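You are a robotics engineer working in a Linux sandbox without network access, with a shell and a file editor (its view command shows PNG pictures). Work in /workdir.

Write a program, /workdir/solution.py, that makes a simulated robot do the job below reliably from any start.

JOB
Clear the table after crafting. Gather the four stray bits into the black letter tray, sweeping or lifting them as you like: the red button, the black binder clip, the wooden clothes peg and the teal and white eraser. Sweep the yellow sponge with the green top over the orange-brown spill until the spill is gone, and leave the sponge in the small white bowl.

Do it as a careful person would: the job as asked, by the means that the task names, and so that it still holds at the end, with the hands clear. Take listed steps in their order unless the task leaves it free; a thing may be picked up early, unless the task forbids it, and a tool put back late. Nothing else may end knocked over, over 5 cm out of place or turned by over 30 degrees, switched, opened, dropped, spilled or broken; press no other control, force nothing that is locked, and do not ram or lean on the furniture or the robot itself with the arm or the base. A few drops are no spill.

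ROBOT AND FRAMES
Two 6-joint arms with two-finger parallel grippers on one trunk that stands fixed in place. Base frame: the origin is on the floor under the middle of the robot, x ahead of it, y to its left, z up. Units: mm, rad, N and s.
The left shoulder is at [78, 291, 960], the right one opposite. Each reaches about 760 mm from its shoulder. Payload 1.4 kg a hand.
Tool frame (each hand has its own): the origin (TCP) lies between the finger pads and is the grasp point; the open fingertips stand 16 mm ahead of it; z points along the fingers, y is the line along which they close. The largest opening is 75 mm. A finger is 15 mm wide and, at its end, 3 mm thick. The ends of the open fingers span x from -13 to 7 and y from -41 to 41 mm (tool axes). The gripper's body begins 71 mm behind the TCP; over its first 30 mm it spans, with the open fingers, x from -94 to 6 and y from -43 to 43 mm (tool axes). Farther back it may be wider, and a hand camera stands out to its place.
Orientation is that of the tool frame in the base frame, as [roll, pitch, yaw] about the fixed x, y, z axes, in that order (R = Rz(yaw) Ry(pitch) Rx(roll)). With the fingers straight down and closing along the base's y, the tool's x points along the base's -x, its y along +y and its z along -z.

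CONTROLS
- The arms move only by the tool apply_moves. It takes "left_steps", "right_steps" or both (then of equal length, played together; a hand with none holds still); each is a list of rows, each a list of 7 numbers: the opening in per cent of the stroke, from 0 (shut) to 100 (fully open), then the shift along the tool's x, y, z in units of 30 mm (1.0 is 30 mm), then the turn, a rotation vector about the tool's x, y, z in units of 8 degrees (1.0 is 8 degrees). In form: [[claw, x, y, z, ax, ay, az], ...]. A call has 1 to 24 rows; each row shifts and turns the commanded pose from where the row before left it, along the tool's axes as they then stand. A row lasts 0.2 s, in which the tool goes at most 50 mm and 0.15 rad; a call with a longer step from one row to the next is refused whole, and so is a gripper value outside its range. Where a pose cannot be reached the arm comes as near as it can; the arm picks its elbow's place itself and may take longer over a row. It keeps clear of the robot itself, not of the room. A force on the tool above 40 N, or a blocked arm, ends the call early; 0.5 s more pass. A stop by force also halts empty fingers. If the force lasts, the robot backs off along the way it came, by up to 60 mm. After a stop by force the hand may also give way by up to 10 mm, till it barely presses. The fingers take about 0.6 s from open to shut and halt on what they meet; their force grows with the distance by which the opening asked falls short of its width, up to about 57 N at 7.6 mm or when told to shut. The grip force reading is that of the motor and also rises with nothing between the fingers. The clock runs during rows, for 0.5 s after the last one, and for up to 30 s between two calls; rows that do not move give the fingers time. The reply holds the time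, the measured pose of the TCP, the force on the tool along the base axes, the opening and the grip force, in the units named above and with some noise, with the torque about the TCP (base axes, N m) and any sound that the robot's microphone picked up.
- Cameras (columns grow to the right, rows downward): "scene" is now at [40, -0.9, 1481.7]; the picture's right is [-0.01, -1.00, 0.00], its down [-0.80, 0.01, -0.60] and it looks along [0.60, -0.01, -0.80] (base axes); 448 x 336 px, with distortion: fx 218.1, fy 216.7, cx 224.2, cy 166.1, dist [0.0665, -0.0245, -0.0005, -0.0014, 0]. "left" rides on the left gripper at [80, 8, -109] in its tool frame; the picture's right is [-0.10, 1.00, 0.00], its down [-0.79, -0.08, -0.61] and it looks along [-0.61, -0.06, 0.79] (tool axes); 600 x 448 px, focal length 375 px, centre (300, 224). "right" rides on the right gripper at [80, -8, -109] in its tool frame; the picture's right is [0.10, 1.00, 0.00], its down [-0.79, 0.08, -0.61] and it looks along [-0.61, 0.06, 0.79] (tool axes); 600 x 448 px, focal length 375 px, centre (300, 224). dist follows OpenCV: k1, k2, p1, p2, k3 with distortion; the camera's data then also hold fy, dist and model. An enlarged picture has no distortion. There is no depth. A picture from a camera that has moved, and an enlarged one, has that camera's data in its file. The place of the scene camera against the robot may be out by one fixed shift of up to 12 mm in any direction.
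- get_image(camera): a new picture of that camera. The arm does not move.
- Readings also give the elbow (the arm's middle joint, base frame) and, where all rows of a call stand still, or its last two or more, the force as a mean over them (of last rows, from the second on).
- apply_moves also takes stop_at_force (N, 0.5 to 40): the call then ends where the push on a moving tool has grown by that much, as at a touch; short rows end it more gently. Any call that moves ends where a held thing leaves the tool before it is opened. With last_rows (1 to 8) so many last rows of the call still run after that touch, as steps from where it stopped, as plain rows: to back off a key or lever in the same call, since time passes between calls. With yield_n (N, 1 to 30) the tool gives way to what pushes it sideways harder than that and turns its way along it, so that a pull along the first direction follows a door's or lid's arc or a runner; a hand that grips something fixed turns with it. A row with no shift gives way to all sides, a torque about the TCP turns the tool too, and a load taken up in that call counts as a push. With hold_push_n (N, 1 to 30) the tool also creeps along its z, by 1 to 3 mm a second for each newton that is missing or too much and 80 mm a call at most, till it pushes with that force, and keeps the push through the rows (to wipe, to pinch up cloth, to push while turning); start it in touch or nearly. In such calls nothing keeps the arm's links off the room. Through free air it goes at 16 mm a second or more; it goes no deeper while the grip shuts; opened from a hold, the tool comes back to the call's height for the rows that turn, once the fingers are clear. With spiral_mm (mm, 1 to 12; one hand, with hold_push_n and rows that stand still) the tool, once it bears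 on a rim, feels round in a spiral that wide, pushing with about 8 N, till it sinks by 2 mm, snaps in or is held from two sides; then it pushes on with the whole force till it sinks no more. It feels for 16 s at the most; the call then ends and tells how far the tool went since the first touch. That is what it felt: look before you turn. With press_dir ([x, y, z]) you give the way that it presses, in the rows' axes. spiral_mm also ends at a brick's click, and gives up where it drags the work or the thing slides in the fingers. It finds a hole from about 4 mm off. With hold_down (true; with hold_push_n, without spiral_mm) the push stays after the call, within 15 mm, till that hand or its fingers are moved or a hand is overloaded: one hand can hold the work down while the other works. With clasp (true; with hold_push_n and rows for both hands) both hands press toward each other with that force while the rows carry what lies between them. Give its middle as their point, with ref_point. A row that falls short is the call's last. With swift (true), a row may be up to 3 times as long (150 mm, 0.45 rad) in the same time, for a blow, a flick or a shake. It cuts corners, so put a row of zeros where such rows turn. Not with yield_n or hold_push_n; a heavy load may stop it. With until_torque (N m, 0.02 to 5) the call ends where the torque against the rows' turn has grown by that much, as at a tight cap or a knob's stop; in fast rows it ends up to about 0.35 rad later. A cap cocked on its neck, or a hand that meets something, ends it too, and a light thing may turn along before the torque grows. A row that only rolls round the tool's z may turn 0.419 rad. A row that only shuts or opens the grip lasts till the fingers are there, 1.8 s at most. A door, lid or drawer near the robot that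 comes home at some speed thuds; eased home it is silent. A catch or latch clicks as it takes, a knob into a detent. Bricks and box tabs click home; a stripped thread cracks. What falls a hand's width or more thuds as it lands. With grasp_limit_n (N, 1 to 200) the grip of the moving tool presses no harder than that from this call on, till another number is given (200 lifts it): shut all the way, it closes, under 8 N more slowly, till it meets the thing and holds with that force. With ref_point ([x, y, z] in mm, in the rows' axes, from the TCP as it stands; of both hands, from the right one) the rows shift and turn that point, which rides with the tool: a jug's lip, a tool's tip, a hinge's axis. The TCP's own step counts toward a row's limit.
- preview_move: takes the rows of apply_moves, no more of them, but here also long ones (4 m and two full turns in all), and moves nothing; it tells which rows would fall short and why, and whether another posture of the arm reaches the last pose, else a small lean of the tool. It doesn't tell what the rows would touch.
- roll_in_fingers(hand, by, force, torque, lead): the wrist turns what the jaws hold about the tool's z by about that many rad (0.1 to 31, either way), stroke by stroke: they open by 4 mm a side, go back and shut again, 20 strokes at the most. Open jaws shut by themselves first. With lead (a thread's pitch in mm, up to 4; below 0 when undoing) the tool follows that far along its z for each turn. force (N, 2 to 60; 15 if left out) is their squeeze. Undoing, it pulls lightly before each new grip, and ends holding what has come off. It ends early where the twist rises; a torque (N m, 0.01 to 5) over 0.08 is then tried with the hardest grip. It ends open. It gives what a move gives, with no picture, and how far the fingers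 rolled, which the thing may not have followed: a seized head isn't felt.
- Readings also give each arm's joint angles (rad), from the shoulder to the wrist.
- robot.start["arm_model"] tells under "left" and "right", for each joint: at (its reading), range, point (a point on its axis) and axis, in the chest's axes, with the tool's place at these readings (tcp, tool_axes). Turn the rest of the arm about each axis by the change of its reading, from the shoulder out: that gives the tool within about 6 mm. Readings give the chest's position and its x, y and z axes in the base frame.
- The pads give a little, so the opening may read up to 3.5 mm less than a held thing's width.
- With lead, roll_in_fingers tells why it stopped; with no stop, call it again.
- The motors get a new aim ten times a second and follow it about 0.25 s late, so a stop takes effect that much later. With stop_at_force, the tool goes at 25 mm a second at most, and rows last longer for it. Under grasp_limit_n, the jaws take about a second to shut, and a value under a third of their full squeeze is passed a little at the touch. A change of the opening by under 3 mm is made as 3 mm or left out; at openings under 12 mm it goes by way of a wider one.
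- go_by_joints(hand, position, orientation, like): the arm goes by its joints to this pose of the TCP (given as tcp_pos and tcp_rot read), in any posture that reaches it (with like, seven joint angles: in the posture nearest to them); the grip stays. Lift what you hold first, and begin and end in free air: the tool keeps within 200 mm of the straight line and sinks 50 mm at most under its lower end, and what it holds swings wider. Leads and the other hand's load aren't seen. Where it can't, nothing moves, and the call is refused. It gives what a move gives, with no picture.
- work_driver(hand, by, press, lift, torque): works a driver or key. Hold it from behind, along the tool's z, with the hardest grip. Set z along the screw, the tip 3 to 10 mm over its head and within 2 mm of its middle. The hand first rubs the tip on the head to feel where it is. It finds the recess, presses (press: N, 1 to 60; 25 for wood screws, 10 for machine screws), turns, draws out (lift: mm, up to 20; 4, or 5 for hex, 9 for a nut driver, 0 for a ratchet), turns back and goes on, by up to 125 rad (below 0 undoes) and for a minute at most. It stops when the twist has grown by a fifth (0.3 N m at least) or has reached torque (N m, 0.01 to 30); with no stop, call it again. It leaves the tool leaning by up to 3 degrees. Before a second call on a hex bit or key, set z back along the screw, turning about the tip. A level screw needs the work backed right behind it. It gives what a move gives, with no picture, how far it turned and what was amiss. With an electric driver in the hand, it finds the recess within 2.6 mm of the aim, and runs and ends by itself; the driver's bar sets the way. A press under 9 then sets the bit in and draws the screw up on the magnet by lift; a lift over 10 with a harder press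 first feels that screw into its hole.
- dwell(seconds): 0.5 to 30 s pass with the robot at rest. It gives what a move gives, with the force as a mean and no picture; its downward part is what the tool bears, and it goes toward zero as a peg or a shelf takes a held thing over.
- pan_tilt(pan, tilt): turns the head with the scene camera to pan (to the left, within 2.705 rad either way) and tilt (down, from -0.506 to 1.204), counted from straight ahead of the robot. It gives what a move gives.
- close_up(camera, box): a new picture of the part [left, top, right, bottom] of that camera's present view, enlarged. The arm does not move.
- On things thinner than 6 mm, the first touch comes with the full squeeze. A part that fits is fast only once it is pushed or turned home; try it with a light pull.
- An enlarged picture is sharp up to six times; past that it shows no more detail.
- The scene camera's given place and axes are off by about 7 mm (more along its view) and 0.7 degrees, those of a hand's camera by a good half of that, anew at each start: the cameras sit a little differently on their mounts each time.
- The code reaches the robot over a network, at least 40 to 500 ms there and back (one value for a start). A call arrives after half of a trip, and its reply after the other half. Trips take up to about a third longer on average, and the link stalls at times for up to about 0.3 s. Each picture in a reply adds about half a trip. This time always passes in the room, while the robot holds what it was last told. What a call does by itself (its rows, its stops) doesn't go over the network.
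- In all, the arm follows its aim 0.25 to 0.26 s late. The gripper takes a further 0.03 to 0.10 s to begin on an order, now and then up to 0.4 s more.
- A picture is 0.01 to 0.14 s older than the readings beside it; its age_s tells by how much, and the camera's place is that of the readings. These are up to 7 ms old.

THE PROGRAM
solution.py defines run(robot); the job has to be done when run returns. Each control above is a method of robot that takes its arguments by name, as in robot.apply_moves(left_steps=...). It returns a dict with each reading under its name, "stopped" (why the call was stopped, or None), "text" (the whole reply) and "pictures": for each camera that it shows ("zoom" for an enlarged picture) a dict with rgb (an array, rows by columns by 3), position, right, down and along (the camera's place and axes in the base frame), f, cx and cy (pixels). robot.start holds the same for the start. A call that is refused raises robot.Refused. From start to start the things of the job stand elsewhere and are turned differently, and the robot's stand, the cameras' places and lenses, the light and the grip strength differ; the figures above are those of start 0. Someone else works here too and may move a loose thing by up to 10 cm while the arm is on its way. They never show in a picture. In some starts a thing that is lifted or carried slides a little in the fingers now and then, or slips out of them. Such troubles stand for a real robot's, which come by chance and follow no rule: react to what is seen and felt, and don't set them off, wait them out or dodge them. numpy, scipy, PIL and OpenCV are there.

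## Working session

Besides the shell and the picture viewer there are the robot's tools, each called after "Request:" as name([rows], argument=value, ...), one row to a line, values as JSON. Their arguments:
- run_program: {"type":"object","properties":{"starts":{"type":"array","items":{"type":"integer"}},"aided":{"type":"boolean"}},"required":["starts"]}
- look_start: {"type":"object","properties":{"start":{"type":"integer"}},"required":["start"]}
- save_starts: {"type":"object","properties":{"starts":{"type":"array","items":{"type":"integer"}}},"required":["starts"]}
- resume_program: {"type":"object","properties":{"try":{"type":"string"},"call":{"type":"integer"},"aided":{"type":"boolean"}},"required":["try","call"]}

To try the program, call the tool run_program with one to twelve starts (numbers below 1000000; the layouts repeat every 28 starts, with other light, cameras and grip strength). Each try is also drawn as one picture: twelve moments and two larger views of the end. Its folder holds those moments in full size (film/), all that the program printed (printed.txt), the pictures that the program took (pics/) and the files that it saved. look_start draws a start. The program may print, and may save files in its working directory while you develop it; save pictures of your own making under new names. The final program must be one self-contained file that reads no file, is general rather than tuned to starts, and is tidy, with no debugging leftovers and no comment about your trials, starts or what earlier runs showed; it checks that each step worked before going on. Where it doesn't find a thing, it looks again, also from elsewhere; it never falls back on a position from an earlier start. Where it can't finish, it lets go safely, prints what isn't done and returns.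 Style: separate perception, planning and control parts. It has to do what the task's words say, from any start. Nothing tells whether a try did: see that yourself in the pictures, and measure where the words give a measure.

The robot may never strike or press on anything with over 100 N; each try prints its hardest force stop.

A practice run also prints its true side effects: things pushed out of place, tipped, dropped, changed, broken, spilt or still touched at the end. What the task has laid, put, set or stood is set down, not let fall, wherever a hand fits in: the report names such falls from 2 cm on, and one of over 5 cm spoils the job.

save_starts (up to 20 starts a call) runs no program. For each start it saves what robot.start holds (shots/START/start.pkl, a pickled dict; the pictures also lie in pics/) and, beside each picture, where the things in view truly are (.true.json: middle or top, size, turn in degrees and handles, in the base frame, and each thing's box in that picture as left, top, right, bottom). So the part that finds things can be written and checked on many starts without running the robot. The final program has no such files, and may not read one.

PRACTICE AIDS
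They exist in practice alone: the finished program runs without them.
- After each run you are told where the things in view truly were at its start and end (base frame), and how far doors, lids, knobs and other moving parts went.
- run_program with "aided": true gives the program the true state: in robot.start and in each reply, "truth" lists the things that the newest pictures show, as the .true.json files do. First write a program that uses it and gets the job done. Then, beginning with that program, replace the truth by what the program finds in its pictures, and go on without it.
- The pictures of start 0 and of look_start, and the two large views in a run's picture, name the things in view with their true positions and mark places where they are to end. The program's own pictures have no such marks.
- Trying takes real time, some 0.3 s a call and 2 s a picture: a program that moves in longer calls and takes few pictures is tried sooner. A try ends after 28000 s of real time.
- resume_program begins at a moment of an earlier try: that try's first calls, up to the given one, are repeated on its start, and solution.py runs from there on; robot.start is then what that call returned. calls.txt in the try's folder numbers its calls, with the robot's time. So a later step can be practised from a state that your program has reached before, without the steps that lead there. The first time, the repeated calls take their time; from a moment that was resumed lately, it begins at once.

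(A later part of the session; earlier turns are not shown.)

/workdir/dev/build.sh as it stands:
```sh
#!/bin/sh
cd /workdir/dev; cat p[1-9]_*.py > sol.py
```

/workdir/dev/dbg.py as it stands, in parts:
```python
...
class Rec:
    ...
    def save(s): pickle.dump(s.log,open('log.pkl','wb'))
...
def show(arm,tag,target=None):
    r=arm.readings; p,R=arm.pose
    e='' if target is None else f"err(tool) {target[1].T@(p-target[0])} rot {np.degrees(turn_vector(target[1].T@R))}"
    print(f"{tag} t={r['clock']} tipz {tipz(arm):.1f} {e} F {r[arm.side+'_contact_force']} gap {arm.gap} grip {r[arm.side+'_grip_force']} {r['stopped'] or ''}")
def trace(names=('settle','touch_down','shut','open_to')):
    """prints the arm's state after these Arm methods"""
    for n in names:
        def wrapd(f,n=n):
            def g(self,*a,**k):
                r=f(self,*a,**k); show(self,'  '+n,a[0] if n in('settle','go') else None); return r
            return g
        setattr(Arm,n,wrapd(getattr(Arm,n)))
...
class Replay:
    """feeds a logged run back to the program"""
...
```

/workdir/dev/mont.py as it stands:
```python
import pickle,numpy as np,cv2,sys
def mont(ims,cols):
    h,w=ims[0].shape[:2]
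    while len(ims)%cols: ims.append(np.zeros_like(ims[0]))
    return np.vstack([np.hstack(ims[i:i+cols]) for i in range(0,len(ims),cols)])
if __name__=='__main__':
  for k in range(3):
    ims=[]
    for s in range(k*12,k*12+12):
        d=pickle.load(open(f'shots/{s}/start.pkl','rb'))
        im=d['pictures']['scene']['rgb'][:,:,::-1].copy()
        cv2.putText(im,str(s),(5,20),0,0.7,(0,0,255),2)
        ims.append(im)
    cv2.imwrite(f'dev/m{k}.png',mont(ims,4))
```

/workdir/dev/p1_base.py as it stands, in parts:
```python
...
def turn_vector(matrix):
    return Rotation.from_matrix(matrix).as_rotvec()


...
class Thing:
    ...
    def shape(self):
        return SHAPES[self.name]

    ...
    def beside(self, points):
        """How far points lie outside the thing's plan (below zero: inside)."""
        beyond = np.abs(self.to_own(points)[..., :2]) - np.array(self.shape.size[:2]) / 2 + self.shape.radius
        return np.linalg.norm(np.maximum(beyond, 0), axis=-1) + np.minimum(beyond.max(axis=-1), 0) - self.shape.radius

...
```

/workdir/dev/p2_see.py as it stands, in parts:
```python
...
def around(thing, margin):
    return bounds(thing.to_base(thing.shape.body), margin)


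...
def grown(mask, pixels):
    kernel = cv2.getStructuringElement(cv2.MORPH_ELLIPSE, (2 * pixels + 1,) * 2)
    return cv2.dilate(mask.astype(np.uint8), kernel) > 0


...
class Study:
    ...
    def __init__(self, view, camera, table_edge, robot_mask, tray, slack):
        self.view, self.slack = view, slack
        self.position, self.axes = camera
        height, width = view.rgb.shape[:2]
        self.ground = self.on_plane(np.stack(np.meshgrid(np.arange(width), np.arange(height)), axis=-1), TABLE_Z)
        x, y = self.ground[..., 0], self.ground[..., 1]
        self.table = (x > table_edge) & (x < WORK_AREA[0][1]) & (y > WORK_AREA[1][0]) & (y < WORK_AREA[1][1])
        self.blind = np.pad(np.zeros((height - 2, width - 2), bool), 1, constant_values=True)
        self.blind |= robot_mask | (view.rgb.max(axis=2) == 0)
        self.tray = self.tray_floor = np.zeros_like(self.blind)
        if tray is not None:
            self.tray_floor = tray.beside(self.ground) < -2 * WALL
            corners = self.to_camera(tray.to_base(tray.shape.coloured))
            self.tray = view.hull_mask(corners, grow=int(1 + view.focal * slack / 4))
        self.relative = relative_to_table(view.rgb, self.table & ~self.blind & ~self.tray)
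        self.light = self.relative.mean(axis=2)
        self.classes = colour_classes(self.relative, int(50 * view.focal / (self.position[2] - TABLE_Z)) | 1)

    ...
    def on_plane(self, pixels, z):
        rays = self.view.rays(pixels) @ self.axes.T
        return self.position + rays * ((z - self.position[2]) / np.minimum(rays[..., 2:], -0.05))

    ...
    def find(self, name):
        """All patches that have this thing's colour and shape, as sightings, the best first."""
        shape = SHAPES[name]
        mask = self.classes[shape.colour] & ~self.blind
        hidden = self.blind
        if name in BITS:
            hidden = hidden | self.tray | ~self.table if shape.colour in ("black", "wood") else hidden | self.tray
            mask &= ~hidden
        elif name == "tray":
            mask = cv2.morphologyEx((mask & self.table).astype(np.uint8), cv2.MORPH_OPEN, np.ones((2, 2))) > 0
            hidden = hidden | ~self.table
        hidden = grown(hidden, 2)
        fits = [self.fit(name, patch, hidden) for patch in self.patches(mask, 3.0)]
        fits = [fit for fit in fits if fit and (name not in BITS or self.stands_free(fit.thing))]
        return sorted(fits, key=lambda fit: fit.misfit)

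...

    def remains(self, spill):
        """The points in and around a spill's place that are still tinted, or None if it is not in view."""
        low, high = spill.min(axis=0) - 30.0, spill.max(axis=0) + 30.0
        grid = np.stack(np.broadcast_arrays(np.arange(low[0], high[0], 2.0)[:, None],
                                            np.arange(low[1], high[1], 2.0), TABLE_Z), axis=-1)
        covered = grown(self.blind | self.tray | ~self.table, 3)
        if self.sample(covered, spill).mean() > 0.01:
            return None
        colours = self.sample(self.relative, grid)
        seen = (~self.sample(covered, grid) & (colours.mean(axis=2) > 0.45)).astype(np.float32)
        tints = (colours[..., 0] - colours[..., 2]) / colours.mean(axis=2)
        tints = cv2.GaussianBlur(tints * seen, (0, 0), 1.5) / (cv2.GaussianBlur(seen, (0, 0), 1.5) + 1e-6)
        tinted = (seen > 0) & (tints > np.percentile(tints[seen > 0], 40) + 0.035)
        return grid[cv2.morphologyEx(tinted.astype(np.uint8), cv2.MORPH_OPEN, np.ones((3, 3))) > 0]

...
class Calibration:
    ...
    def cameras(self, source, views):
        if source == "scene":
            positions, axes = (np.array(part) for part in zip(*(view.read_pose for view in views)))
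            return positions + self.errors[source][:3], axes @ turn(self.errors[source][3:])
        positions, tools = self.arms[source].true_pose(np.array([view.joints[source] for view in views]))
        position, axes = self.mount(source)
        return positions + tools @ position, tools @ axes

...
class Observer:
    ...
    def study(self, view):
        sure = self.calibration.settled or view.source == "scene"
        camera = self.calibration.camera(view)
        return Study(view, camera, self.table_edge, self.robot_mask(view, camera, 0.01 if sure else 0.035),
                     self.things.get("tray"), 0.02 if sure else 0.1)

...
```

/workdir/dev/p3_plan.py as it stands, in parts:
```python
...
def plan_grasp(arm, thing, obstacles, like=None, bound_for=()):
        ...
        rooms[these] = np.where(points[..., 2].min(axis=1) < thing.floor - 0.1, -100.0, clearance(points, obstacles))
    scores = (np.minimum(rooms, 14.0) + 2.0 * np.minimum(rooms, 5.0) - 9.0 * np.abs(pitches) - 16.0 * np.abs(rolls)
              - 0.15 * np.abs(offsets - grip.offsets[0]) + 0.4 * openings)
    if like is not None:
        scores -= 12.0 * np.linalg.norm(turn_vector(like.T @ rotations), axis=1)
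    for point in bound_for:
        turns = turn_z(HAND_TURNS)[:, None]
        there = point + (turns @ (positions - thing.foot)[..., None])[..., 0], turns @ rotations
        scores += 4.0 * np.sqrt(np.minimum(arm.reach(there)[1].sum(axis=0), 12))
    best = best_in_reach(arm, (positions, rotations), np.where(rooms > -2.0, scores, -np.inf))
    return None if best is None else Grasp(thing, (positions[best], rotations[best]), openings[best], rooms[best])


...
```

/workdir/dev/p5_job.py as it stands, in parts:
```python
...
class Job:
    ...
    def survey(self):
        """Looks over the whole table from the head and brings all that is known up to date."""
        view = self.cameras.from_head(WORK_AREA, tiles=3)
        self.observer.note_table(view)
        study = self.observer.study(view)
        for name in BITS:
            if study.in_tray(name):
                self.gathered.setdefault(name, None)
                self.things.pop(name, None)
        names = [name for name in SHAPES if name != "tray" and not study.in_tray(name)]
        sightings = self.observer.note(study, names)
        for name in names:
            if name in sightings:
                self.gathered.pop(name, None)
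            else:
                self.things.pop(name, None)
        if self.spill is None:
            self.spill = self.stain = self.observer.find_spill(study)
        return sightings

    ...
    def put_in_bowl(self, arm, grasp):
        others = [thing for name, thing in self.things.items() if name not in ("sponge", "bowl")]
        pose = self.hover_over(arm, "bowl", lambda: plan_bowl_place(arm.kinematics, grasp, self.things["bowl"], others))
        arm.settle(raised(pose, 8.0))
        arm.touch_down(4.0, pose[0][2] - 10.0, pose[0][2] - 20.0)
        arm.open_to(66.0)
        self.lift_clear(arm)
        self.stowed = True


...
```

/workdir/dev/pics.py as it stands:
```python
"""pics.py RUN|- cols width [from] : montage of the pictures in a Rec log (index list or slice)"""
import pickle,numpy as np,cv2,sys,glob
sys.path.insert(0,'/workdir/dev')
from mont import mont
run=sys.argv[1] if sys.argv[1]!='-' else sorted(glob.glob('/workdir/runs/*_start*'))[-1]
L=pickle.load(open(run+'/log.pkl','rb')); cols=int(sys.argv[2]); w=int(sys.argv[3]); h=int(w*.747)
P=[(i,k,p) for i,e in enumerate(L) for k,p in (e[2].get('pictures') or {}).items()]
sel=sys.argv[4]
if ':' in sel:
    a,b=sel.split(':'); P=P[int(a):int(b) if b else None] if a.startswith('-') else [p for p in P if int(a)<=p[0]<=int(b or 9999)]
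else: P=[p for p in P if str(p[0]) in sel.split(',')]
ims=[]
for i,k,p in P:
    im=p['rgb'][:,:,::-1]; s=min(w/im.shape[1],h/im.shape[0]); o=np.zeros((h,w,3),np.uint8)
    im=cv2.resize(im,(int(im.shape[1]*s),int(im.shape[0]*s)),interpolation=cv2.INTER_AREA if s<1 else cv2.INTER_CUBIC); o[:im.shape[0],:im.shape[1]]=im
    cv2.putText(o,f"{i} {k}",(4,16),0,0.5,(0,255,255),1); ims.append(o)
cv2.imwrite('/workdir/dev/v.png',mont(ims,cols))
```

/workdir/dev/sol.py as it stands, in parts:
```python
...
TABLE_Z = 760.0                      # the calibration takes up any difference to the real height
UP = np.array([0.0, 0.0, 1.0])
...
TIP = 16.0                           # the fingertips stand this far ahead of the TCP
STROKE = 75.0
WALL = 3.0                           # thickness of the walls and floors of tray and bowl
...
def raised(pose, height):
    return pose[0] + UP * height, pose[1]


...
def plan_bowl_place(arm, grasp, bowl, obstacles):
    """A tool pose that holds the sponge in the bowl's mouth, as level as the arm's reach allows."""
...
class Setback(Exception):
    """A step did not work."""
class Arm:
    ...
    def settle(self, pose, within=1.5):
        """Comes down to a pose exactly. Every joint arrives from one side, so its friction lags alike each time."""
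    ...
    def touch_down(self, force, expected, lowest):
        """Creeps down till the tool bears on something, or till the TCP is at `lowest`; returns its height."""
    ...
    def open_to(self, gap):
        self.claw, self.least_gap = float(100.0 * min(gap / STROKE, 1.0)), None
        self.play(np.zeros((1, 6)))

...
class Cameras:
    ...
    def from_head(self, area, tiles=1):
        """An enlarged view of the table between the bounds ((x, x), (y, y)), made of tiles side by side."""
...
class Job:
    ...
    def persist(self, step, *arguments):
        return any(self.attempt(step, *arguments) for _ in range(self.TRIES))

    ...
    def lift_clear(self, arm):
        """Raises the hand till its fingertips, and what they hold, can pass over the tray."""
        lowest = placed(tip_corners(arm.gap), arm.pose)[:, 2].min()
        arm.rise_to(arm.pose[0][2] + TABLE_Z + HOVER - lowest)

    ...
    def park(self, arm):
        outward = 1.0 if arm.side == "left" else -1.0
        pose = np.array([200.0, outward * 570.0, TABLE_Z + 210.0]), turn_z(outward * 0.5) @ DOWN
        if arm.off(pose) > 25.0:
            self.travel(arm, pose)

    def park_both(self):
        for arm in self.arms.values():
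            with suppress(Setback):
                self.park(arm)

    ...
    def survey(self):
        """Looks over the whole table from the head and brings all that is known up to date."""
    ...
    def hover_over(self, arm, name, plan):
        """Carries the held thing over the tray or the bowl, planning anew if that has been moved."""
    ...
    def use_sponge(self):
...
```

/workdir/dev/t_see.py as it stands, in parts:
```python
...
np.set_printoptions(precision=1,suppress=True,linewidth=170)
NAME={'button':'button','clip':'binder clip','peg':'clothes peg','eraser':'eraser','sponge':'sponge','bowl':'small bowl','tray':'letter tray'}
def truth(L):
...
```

View /workdir/dev/v.png

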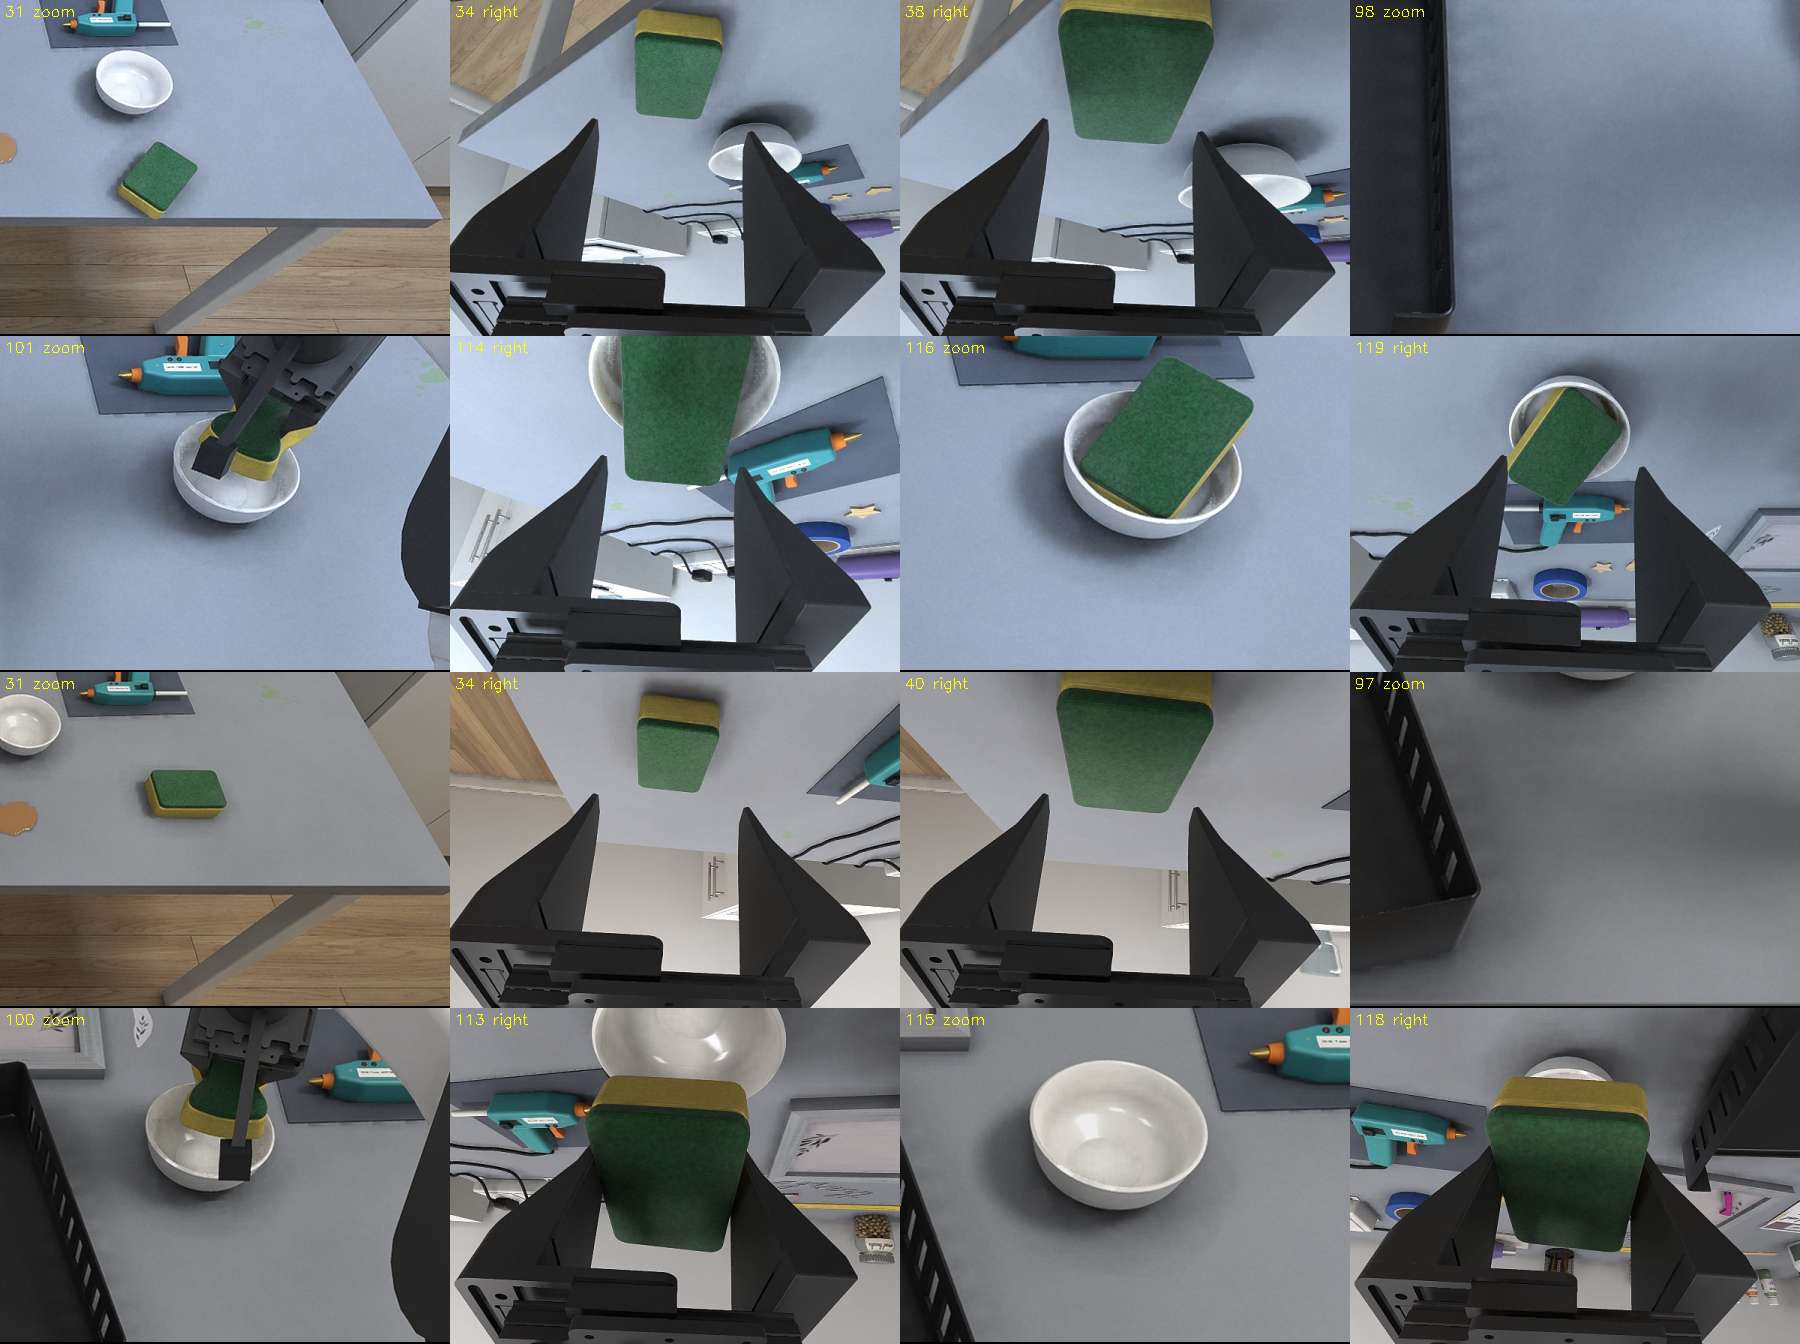

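```bash
cd /workdir/dev; cat >> dbg.py <<'EOF'
class Hybrid:
    """replays a logged run up to call k, then goes on with the real (resumed) robot"""
    def __init__(s,robot,run,k): s._r=robot; s.Refused=robot.Refused; s.old=pickle.load(open('/workdir/runs/'+run+'/log.pkl','rb'))[:k+1]; s.start=s.old[0][2]; s.n=0
    def __getattr__(s,n):
        def f(**kw):
            s.n+=1
            if s.n<len(s.old):
                assert s.old[s.n][0]==n,(s.n,n,s.old[s.n][0]); return s.old[s.n][2]
            return getattr(s._r,n)(**kw)
        return f
def true(reply,name):
    return next(([round(v) for v in t['centre']] for t in reply.get('truth') or [] if t['name']==name),None)
EOF
cat > ../solution.py <<'EOF'
import sys; sys.path.insert(0,'/workdir/dev')
from dbg import *
def run(robot):
    rec=Rec(Hybrid(robot,'015_start13',100))
    def put(self,arm,grasp):
        look=lambda tag: (show(arm,tag),print('     sponge',true(r:=rec.get_image(camera='right'),'sponge'),true(r,'small bowl')))
        others = [thing for name, thing in self.things.items() if name not in ("sponge", "bowl")]
        pose = self.hover_over(arm, "bowl", lambda: plan_bowl_place(arm.kinematics, grasp, self.things["bowl"], others))
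        print('tilt',np.degrees(turn_vector(pose[1]@grasp.pose[1].T)),'lean',np.degrees(np.arccos(-pose[1][2,2])),self.things['bowl'].place)
        arm.settle(raised(pose, 8.0)); look('above')
        arm.touch_down(7.0, pose[0][2] - 20.0, pose[0][2] - 35.0); look('pressed')
        arm.open_to(75.0); look('open')
        self.lift_clear(arm); look('lifted')
        arm.open_to(20)
        mouth=self.things['bowl'].foot+UP*95
        arm.settle((mouth-pose[1]@[0,0,TIP],pose[1])); z=arm.pose[0][2]
        arm.touch_down(8.0, z-50, z-65); look('poked')
        self.lift_clear(arm); look('lifted')
        self.park(arm); self.cameras.from_head(around(self.things['bowl'],40)); look('end')
    Job.put_in_bowl=put
    try: go(rec)
    finally: rec.save()
def go(robot):
    job=Job(robot); job.park_both(); job.persist(job.calibrate,job.arms['right']); job.calibration.settled=True; job.survey()
    job.use_sponge()
EOF
```

```text
(no output)
```

Request:
resume_program(try="015_start13", call=100, aided=true)

```text
start 13: the program ran to its end; ended at 231 s after 37 calls; force stops 0; side effects: none; picture: runs/016_start13/film.png
truly, at the start (base frame, mm): letter tray middle [542.0, 3.0, 792.0], turned 102.0 degrees; binder clip middle [476.0, 233.0, 772.0], turned -140.0 degrees; clothes peg middle [606.0, 333.0, 765.0], turned -15.0 degrees; eraser middle [460.0, 304.0, 766.0], turned -131.0 degrees; sponge middle [532.0, -455.0, 776.0]; small bowl middle [649.0, -230.0, 783.0], turned -94.0 degrees; binder clip jaw middle [478.0, 221.0, 772.0], turned to -0.0 degrees (shut 0.0, open 40.0)
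truly, at the end (base frame, mm): letter tray middle [542.0, 3.0, 792.0], turned 102.0 degrees; binder clip middle [476.0, 233.0, 772.0], turned -140.0 degrees; clothes peg middle [606.0, 333.0, 765.0], turned -15.0 degrees; eraser middle [460.0, 304.0, 766.0], turned -131.0 degrees; sponge middle [676.0, -236.0, 810.0]; small bowl middle [656.0, -231.0, 783.0], turned -103.0 degrees
truly, parts that move: binder clip jaw turns from 0 (shut) to 40 (open) degrees: -0 at the start, -0 to -0 on the way, -0 at the end; loaded glue stick slides from 0 (shut) to 50 (open) mm: 0 at the start, 0 to 0 on the way, 0 at the end; glue gun trigger slides from 0 (shut) to 12 (open) mm: -0 at the start, -0 to -0 on the way, -0 at the end; glue gun switch slides from 0 (shut) to 8 (open) mm: 0 at the start, 0 to 0 on the way, 0 at the end
tilt [ 0. -0. 75.] lean 34.86930537115849 [ 649.5 -237.2    0.8]
above t=184.7 tipz 58.8  F [-8.5, -1.9, 0.6] gap 38.3 grip 6.0 
     sponge [648, -236, 825] [649, -230, 783]
pressed t=196.8 tipz 18.6  F [-1.5, -1.3, 7.4] gap 38.5 grip 7.4 
     sponge [665, -235, 798] [654, -231, 787]
open t=198.0 tipz 12.3  F [-2.0, -0.6, 5.8] gap 73.7 grip 0.1 
     sponge [670, -234, 809] [655, -231, 783]
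lifted t=201.2 tipz 94.2  F [-2.7, -0.4, -3.1] gap 74.6 grip 0.0 
     sponge [664, -237, 809] [649, -232, 783]
poked t=221.8 tipz 26.7  F [1.1, 1.1, 7.5] gap 19.6 grip 0.0 
     sponge [678, -235, 801] [656, -231, 783]
lifted t=225.8 tipz 94.9  F [-0.2, 0.3, -2.0] gap 19.6 grip 0.1 
     sponge [676, -236, 810] [656, -231, 783]
end t=230.6 tipz 198.4  F [-1.6, 4.5, -1.3] gap 19.6 grip 0.2 
     sponge [676, -236, 810] [656, -231, 783]
```

```bash
cd /workdir/dev; python pics.py ../runs/016_start13 4 450 -8:
```

```text
(no output)
```

View /workdir/dev/v.png

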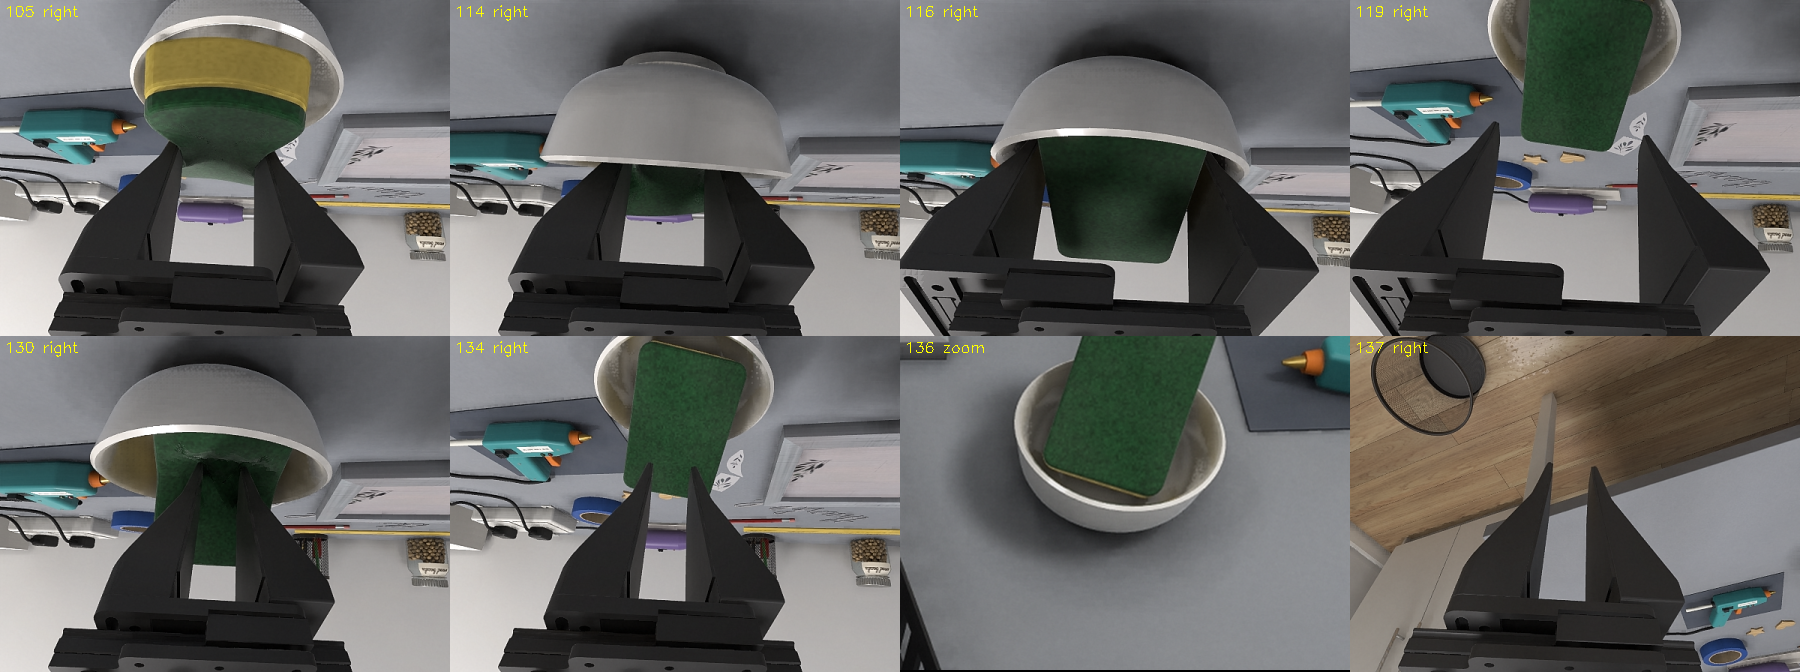

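View /workdir/runs/016_start13/film.png

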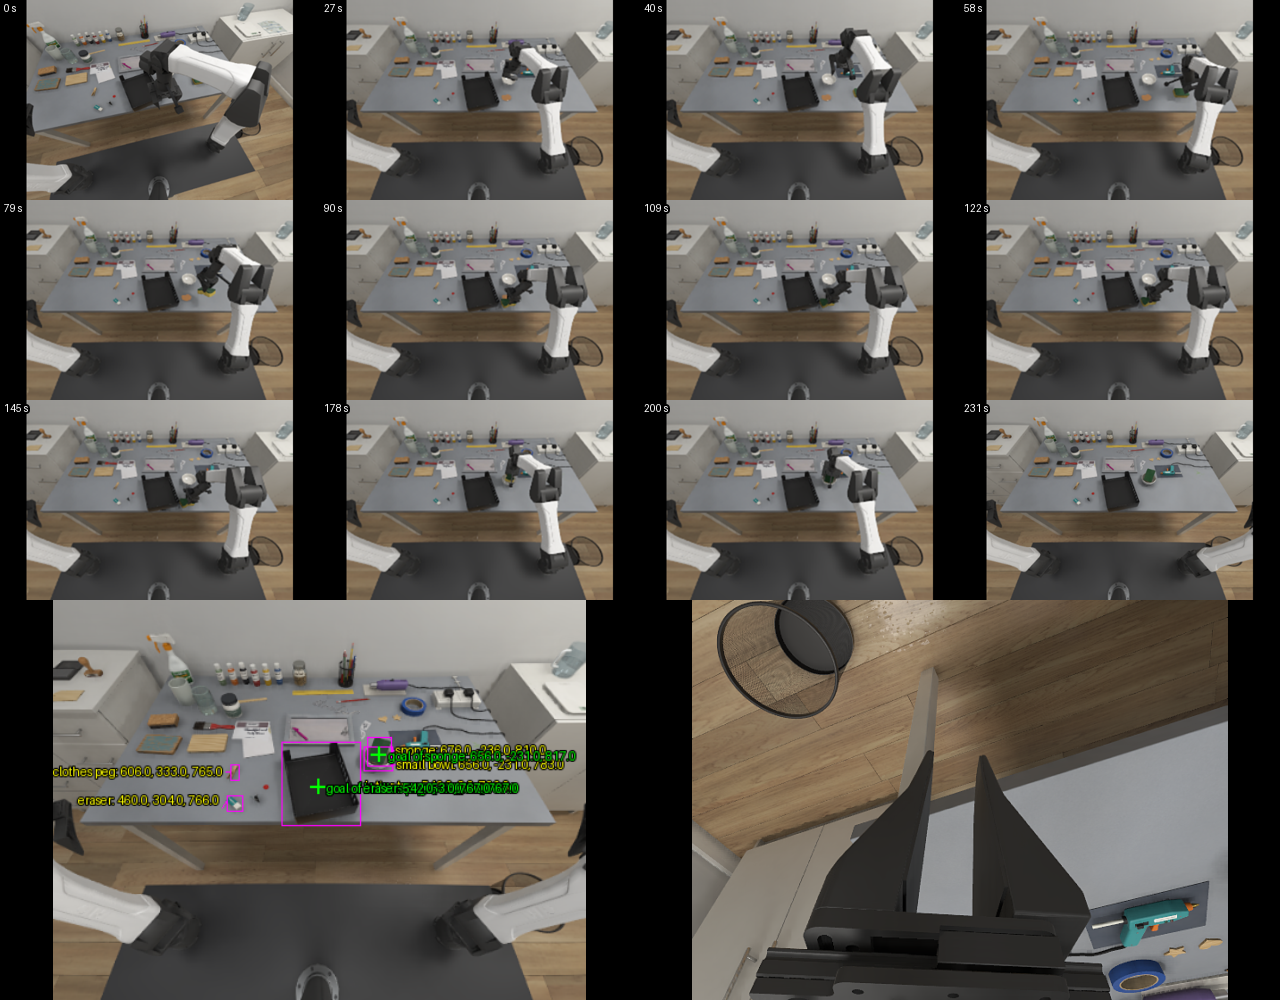

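```bash
cd /workdir/dev
python - <<'EOF'
s=open('p2_see.py').read()
s=s.replace('''        self.ground = self.on_plane(np.stack(np.meshgrid(np.arange(width), np.arange(height)), axis=-1), TABLE_Z)
''','''        pixels = np.stack(np.meshgrid(np.arange(width), np.arange(height)), axis=-1)
        self.ground = self.on_plane(pixels, TABLE_Z)
''')
s=s.replace('''            self.tray_floor = tray.beside(self.ground) < -2 * WALL
''','''            brim = self.on_plane(pixels, TABLE_Z + tray.shape.size[2])
            self.tray_floor = np.maximum(tray.beside(self.ground), tray.beside(brim)) < -2 * WALL
''')
s=s.replace('''            hidden = hidden | ~self.table
        hidden = grown''','''            hidden = hidden | ~self.table
        elif name == "bowl":
            hidden = hidden | grown(self.classes["sponge"], 2)
        hidden = grown''')
s=s.replace('''    def remains(self, spill):''','''    def sponge_in(self, bowl):
        """Whether the sponge's middle is seen over the bowl's middle, where it can only rest in the bowl."""
        patches = self.patches(self.classes["sponge"] & ~self.blind, 3.0, least=200)
        middles = [self.on_plane(patch.mean(axis=0), bowl.floor + bowl.shape.size[2] + 12.0) for patch in patches]
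        return any(np.linalg.norm((middle - bowl.foot)[:2]) < 24.0 for middle in middles)

    def remains(self, spill):''')
open('p2_see.py','w').write(s)
s=open('p3_plan.py').read()
s=s.replace("sum(axis=0), 12))","sum(axis=0), 5))")
open('p3_plan.py','w').write(s)
s=open('p5_job.py').read()
s=s.replace('''        arm.touch_down(4.0, pose[0][2] - 10.0, pose[0][2] - 20.0)
        arm.open_to(66.0)
        self.lift_clear(arm)
        self.stowed = True
''','''        arm.touch_down(1.0, pose[0][2] - 5.0, pose[0][2] - 10.0)
        arm.open_to(STROKE)
        self.park(arm)
        self.survey()
        if not self.stowed:
            raise Setback("the sponge has not settled in the bowl")
''')
s=s.replace('''        if self.spill is None:
            self.spill =''','''        self.stowed = "bowl" in self.things and study.sponge_in(self.things["bowl"])
        if self.spill is None:
            self.spill =''')
open('p5_job.py','w').write(s)
EOF
sh build.sh; cat > ../solution.py <<'EOF'
import sys; sys.path.insert(0,'/workdir/dev')
import dbg
def run(robot): dbg.full(robot)
EOF
cat >> dbg.py <<'EOF'
def full(robot,patch=None):
    """runs the real program, with a trace to trace.txt and the log to log.pkl"""
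    import contextlib,builtins
    rec=Rec(robot); f=open('trace.txt','w')
    def quiet(fn):
        def g(*a,**k):
            with contextlib.redirect_stdout(f): return fn(*a,**k)
        return g
    global show
    show=quiet(show); trace(('settle','touch_down','shut','open_to'))
    def loud(*a): builtins.print(f'[{len(rec.log)-1}]',*a); builtins.print(f'[{len(rec.log)-1}]',*a,file=f)
    sol.print=loud
    for n in ('calibrate','gather','use_sponge','wipe','check_spill','put_in_bowl','survey','locate'):
        def w(fn,n=n):
            def g(self,*a):
                builtins.print(f'[{len(rec.log)-1}]',n,[x for x in a if isinstance(x,str)],file=f); r=fn(self,*a)
                if n=='survey': builtins.print('     ',{k:np.round(v.place[:2]).tolist() for k,v in self.things.items()},'in tray',list(self.gathered),self.stowed,file=f)
                if n=='check_spill': builtins.print('      left',len(self.stain),file=f)
                return r
            return g
        setattr(Job,n,w(getattr(Job,n)))
    if patch: patch(rec)
    try: sol.run(rec)
    finally: rec.save(); f.close()
EOF
```

```text
(no output)
```

Request:
run_program(starts=[1,3], aided=true)

```text
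start 1: the program ran to its end; ended at 1374 s after 884 calls; force stops 0; side effects: none; picture: runs/017_start1/film.png
truly, at the start (base frame, mm): button middle [503.0, 125.0, 762.0], turned 96.0 degrees; letter tray middle [477.0, -76.0, 792.0], turned -90.0 degrees; binder clip middle [455.0, 271.0, 772.0], turned 126.0 degrees; clothes peg middle [536.0, 102.0, 765.0], turned 3.0 degrees; eraser middle [375.0, 239.0, 766.0], turned 131.0 degrees; sponge middle [393.0, -370.0, 776.0]; small bowl middle [537.0, -395.0, 783.0], turned 80.0 degrees; binder clip jaw middle [443.0, 269.0, 772.0], turned to -0.0 degrees (shut 0.0, open 40.0)
truly, at the end (base frame, mm): letter tray middle [477.0, -76.0, 792.0], turned -90.0 degrees; binder clip middle [455.0, 271.0, 772.0], turned 126.0 degrees; clothes peg middle [436.0, -49.0, 769.0], turned 5.0 degrees; eraser middle [392.0, 203.0, 766.0], turned 128.0 degrees; sponge middle [542.0, -393.0, 821.0]; small bowl middle [537.0, -395.0, 783.0], turned 80.0 degrees; binder clip jaw middle [443.0, 269.0, 772.0], turned to -0.0 degrees (shut 0.0, open 40.0)
truly, parts that move: binder clip jaw turns from 0 (shut) to 40 (open) degrees: -0 at the start, -0 to -0 on the way, -0 at the end; clothes peg jaw turns from 0 (shut) to 22 (open) degrees: -0 at the start, -0 to -0 on the way, -0 at the end; glue gun switch slides from 0 (shut) to 8 (open) mm: 0 at the start, 0 to 0 on the way, 0 at the end; loaded glue stick slides from 0 (shut) to 50 (open) mm: 0 at the start, 0 to 0 on the way, 0 at the end; glue gun trigger slides from 0 (shut) to 12 (open) mm: -0 at the start, -0 to -0 on the way, -0 at the end
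[84] Setback: the clip is not where it was seen.
[132] Setback: the tray is out of reach.
[155] Setback: the clip is not where it was seen.
[178] Setback: the tray is out of reach.
[200] Setback: the clip is not where it was seen.
[223] Setback: the tray is out of reach.
[245] Setback: the clip is not where it was seen.
[270] Setback: the tray is out of reach.
[292] Setback: the clip is not where it was seen.
[314] Setback: the tray is out of reach.
[395] Setback: a pose is out of reach.
[442] Setback: the sponge has not settled in the bowl.
[467] Setback: the bowl is nowhere to be seen.
[497] Setback: the bowl is nowhere to be seen.
[522] Setback: the bowl is nowhere to be seen.
[532] Setback: the clip is not where it was seen.
[554] Setback: the tray is out of reach.
[576] Setback: the clip is not where it was seen.
[600] Setback: the tray is out of reach.
[622] Setback: the clip is not where it was seen.
[644] Setback: the tray is out of reach.
[668] Setback: the clip is not where it was seen.
[690] Setback: the tray is out of reach.
[712] Setback: the clip is not where it was seen.
[736] Setback: the tray is out of reach.
[775] Setback: the sponge is not where it was seen.
[802] Setback: the bowl is nowhere to be seen.
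[828] Setback: the sponge is not where it was seen.
[855] Setback: the sponge is not where it was seen.
[881] Setback: the bowl is nowhere to be seen.
[884] Not done: the clip is not in the tray.
[884] Not done: the eraser is not in the tray.
[884] Not done: the sponge is not in the bowl.

start 3: the program ran to its end; ended at 873 s after 520 calls; force stops 0; side effects: none; picture: runs/017_start3/film.png
truly, at the start (base frame, mm): button middle [488.0, 140.0, 762.0], turned 65.0 degrees; letter tray middle [490.0, 0.0, 792.0], turned -90.0 degrees; binder clip middle [356.0, 204.0, 772.0], turned -46.0 degrees; eraser middle [447.0, 297.0, 766.0], turned 166.0 degrees; sponge middle [454.0, -443.0, 776.0]; small bowl middle [574.0, -391.0, 783.0], turned -165.0 degrees; binder clip jaw middle [368.0, 207.0, 772.0], turned to -0.0 degrees (shut 0.0, open 40.0)
truly, at the end (base frame, mm): letter tray middle [488.0, 2.0, 792.0], turned -90.0 degrees; binder clip middle [416.0, 247.0, 774.0], turned -63.0 degrees; clothes peg middle [491.0, -44.0, 769.0], turned -162.0 degrees; eraser middle [406.0, 36.0, 770.0], turned 151.0 degrees; sponge middle [580.0, -393.0, 810.0]; small bowl middle [574.0, -391.0, 783.0], turned -165.0 degrees; binder clip jaw middle [417.0, 244.0, 762.0], turned to -0.0 degrees (shut 0.0, open 40.0)
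truly, parts that move: binder clip jaw turns from 0 (shut) to 40 (open) degrees: -0 at the start, -0 to -0 on the way, -0 at the end; clothes peg jaw turns from 0 (shut) to 22 (open) degrees: -0 at the start, -0 to -0 on the way, -0 at the end; glue gun switch slides from 0 (shut) to 8 (open) mm: 0 at the start, 0 to 0 on the way, 0 at the end; loaded glue stick slides from 0 (shut) to 50 (open) mm: 0 at the start, 0 to 0 on the way, 0 at the end; glue gun trigger slides from 0 (shut) to 12 (open) mm: -0 at the start, -0 to -0 on the way, -0 at the end
[87] Setback: the clip is not where it was seen.
[149] Setback: the clip is not where it was seen.
[158] Setback: the clip is not where it was seen.
[167] Setback: the clip is not where it was seen.
[176] Setback: the clip is not where it was seen.
[274] Setback: the sponge has not settled in the bowl.
[288] Setback: there is no way to take the sponge.
[315] Setback: the bowl is nowhere to be seen.
[326] Setback: there is no way to take the sponge.
[357] Setback: the bowl is nowhere to be seen.
[363] Setback: the clip is not where it was seen.
[372] Setback: the clip is not where it was seen.
[381] Setback: the clip is not where it was seen.
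[390] Setback: the clip is not where it was seen.
[399] Setback: the clip is not where it was seen.
[430] Setback: the bowl is nowhere to be seen.
[452] Setback: there is no way to take the sponge.
[478] Setback: the bowl is nowhere to be seen.
[488] Setback: there is no way to take the sponge.
[517] Setback: the bowl is nowhere to be seen.
[520] Not done: the clip is not in the tray.
[520] Not done: the sponge is not in the bowl.
```

```bash
cd /workdir/dev; head -60 ../runs/017_start3/trace.txt | cut -c1-210; python pics.py ../runs/017_start3 4 450 3:90; cp v.png v2.png; python pics.py ../runs/017_start1 4 450 75:135
```

```text
[4] calibrate []
[4] survey []
      {'tray': [484.0, 3.0], 'button': [478.0, 145.0], 'clip': [350.0, 215.0], 'peg': [567.0, 138.0], 'eraser': [438.0, 302.0], 'sponge': [447.0, -437.0], 'bowl': [566.0, -385.0]} in tray [] False
[25] survey []
      {'tray': [482.0, 1.0], 'button': [477.0, 142.0], 'clip': [349.0, 212.0], 'peg': [564.0, 138.0], 'eraser': [436.0, 298.0], 'sponge': [446.0, -440.0], 'bowl': [566.0, -387.0]} in tray [] False
[28] calibrate []
[28] survey []
      {'tray': [481.0, 1.0], 'button': [477.0, 142.0], 'clip': [349.0, 212.0], 'peg': [566.0, 135.0], 'eraser': [436.0, 299.0], 'sponge': [446.0, -440.0], 'bowl': [566.0, -387.0]} in tray [] False
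[48] survey []
      {'tray': [487.0, 2.0], 'button': [481.0, 143.0], 'clip': [355.0, 200.0], 'peg': [569.0, 139.0], 'eraser': [440.0, 300.0], 'sponge': [453.0, -439.0], 'bowl': [572.0, -386.0]} in tray [] False
[51] survey []
      {'tray': [484.0, 2.0], 'button': [481.0, 143.0], 'clip': [353.0, 212.0], 'peg': [570.0, 135.0], 'eraser': [440.0, 300.0], 'sponge': [453.0, -439.0], 'bowl': [572.0, -386.0]} in tray [] False
[54] gather ['button']
[54] locate ['tray']
[54] locate ['button']
  open_to t=102.8 tipz 102.0  F [-5.6, 2.1, -0.5] gap 40.0 grip 0.2 
  settle t=113.8 tipz 15.0 err(tool) [-0.2 -1.9 -1.1] rot [-0.   0.1 -0.3] F [1.8, 0.6, 1.3] gap 40.0 grip 0.0 
  touch_down t=119.0 tipz 0.1  F [-2.0, 1.3, 4.4] gap 40.0 grip 0.7 
  shut t=122.5 tipz -0.6  F [-2.6, 1.1, 5.5] gap 20.8 grip 16.7 
  touch_down t=147.5 tipz 3.3  F [-0.4, 0.8, 4.2] gap 20.8 grip 16.5 
  open_to t=149.1 tipz 4.2  F [0.0, 0.9, 0.2] gap 39.8 grip 0.2 
[80] gather ['clip']
[80] locate ['tray']
[80] locate ['clip']
  open_to t=158.1 tipz 100.5  F [3.3, -0.8, 0.4] gap 45.8 grip 0.0 
  settle t=164.2 tipz 36.2 err(tool) [ 0.   0.3 -1.3] rot [ 0.1 -0.1 -0.1] F [0.4, -0.4, 2.1] gap 45.8 grip 0.0 
[87] Setback: the clip is not where it was seen.
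  open_to t=165.7 tipz 36.2  F [2.1, -1.2, 1.0] gap 55.9 grip 0.1 
  open_to t=169.4 tipz 95.9  F [-0.3, 0.4, -1.8] gap 74.9 grip 0.1 
[92] survey []
      {'tray': [481.0, 4.0], 'clip': [406.0, 252.0], 'peg': [570.0, 140.0], 'eraser': [440.0, 300.0], 'sponge': [453.0, -439.0], 'bowl': [572.0, -386.0]} in tray ['button'] False
[95] gather ['peg']
[95] locate ['tray']
[95] locate ['peg']
  open_to t=184.2 tipz 94.4  F [-6.3, 1.9, -0.7] gap 26.0 grip 0.0 
  settle t=191.4 tipz 19.0 err(tool) [-0.3  1.   0.8] rot [-0.3 -0.1 -0.2] F [-7.6, 2.8, 1.3] gap 26.0 grip 0.1 
  touch_down t=196.8 tipz -2.7  F [2.1, 0.8, 5.0] gap 26.0 grip 0.1 
  shut t=199.8 tipz -2.2  F [-2.2, 1.5, 3.9] gap 14.3 grip 14.0 
  touch_down t=216.9 tipz 4.4  F [-0.4, 0.4, 4.2] gap 13.8 grip 10.6 
  open_to t=218.0 tipz 3.0  F [1.1, -1.3, 3.5] gap 26.0 grip 0.1 
[118] gather ['eraser']
[118] locate ['tray']
[118] locate ['eraser']
  open_to t=227.0 tipz 98.3  F [-4.0, -0.6, 0.0] gap 46.0 grip 0.0 
  settle t=237.5 tipz 22.4 err(tool) [-0.7 -0.6 -0.4] rot [-0.1 -0.1  0. ] F [-0.4, 1.1, 1.5] gap 46.0 grip 0.0 
  touch_down t=243.1 tipz 1.0  F [-2.3, 1.8, 4.8] gap 45.8 grip 0.0 
  shut t=247.0 tipz 0.9  F [1.4, 0.5, 5.2] gap 21.6 grip 16.4 
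  touch_down t=265.0 tipz 5.2  F [-2.9, 1.9, 5.2] gap 21.6 grip 16.4 
  open_to t=266.6 tipz 6.7  F [-3.3, 3.3, 1.2] gap 45.5 grip 0.0 
[145] gather ['clip']
[145] locate ['tray']
[145] locate ['clip']
  open_to t=277.6 tipz 96.7  F [3.0, -0.6, 0.4] gap 45.5 grip 0.0 
[149] Setback: the clip is not where it was seen.
  open_to t=279.2 tipz 95.8  F [3.3, -0.5, 0.9] gap 55.4 grip 0.2 
  open_to t=280.4 tipz 96.3  F [2.8, -1.0, 1.0] gap 74.9 grip 0.1 
[152] survey []
      {'tray': [481.0, 3.0], 'clip': [405.0, 252.0], 'sponge': [453.0, -439.0], 'bowl': [572.0, -386.0]} in tray ['button', 'peg', 'eraser'] False
[155] gather ['clip']
[155] locate ['tray']
```

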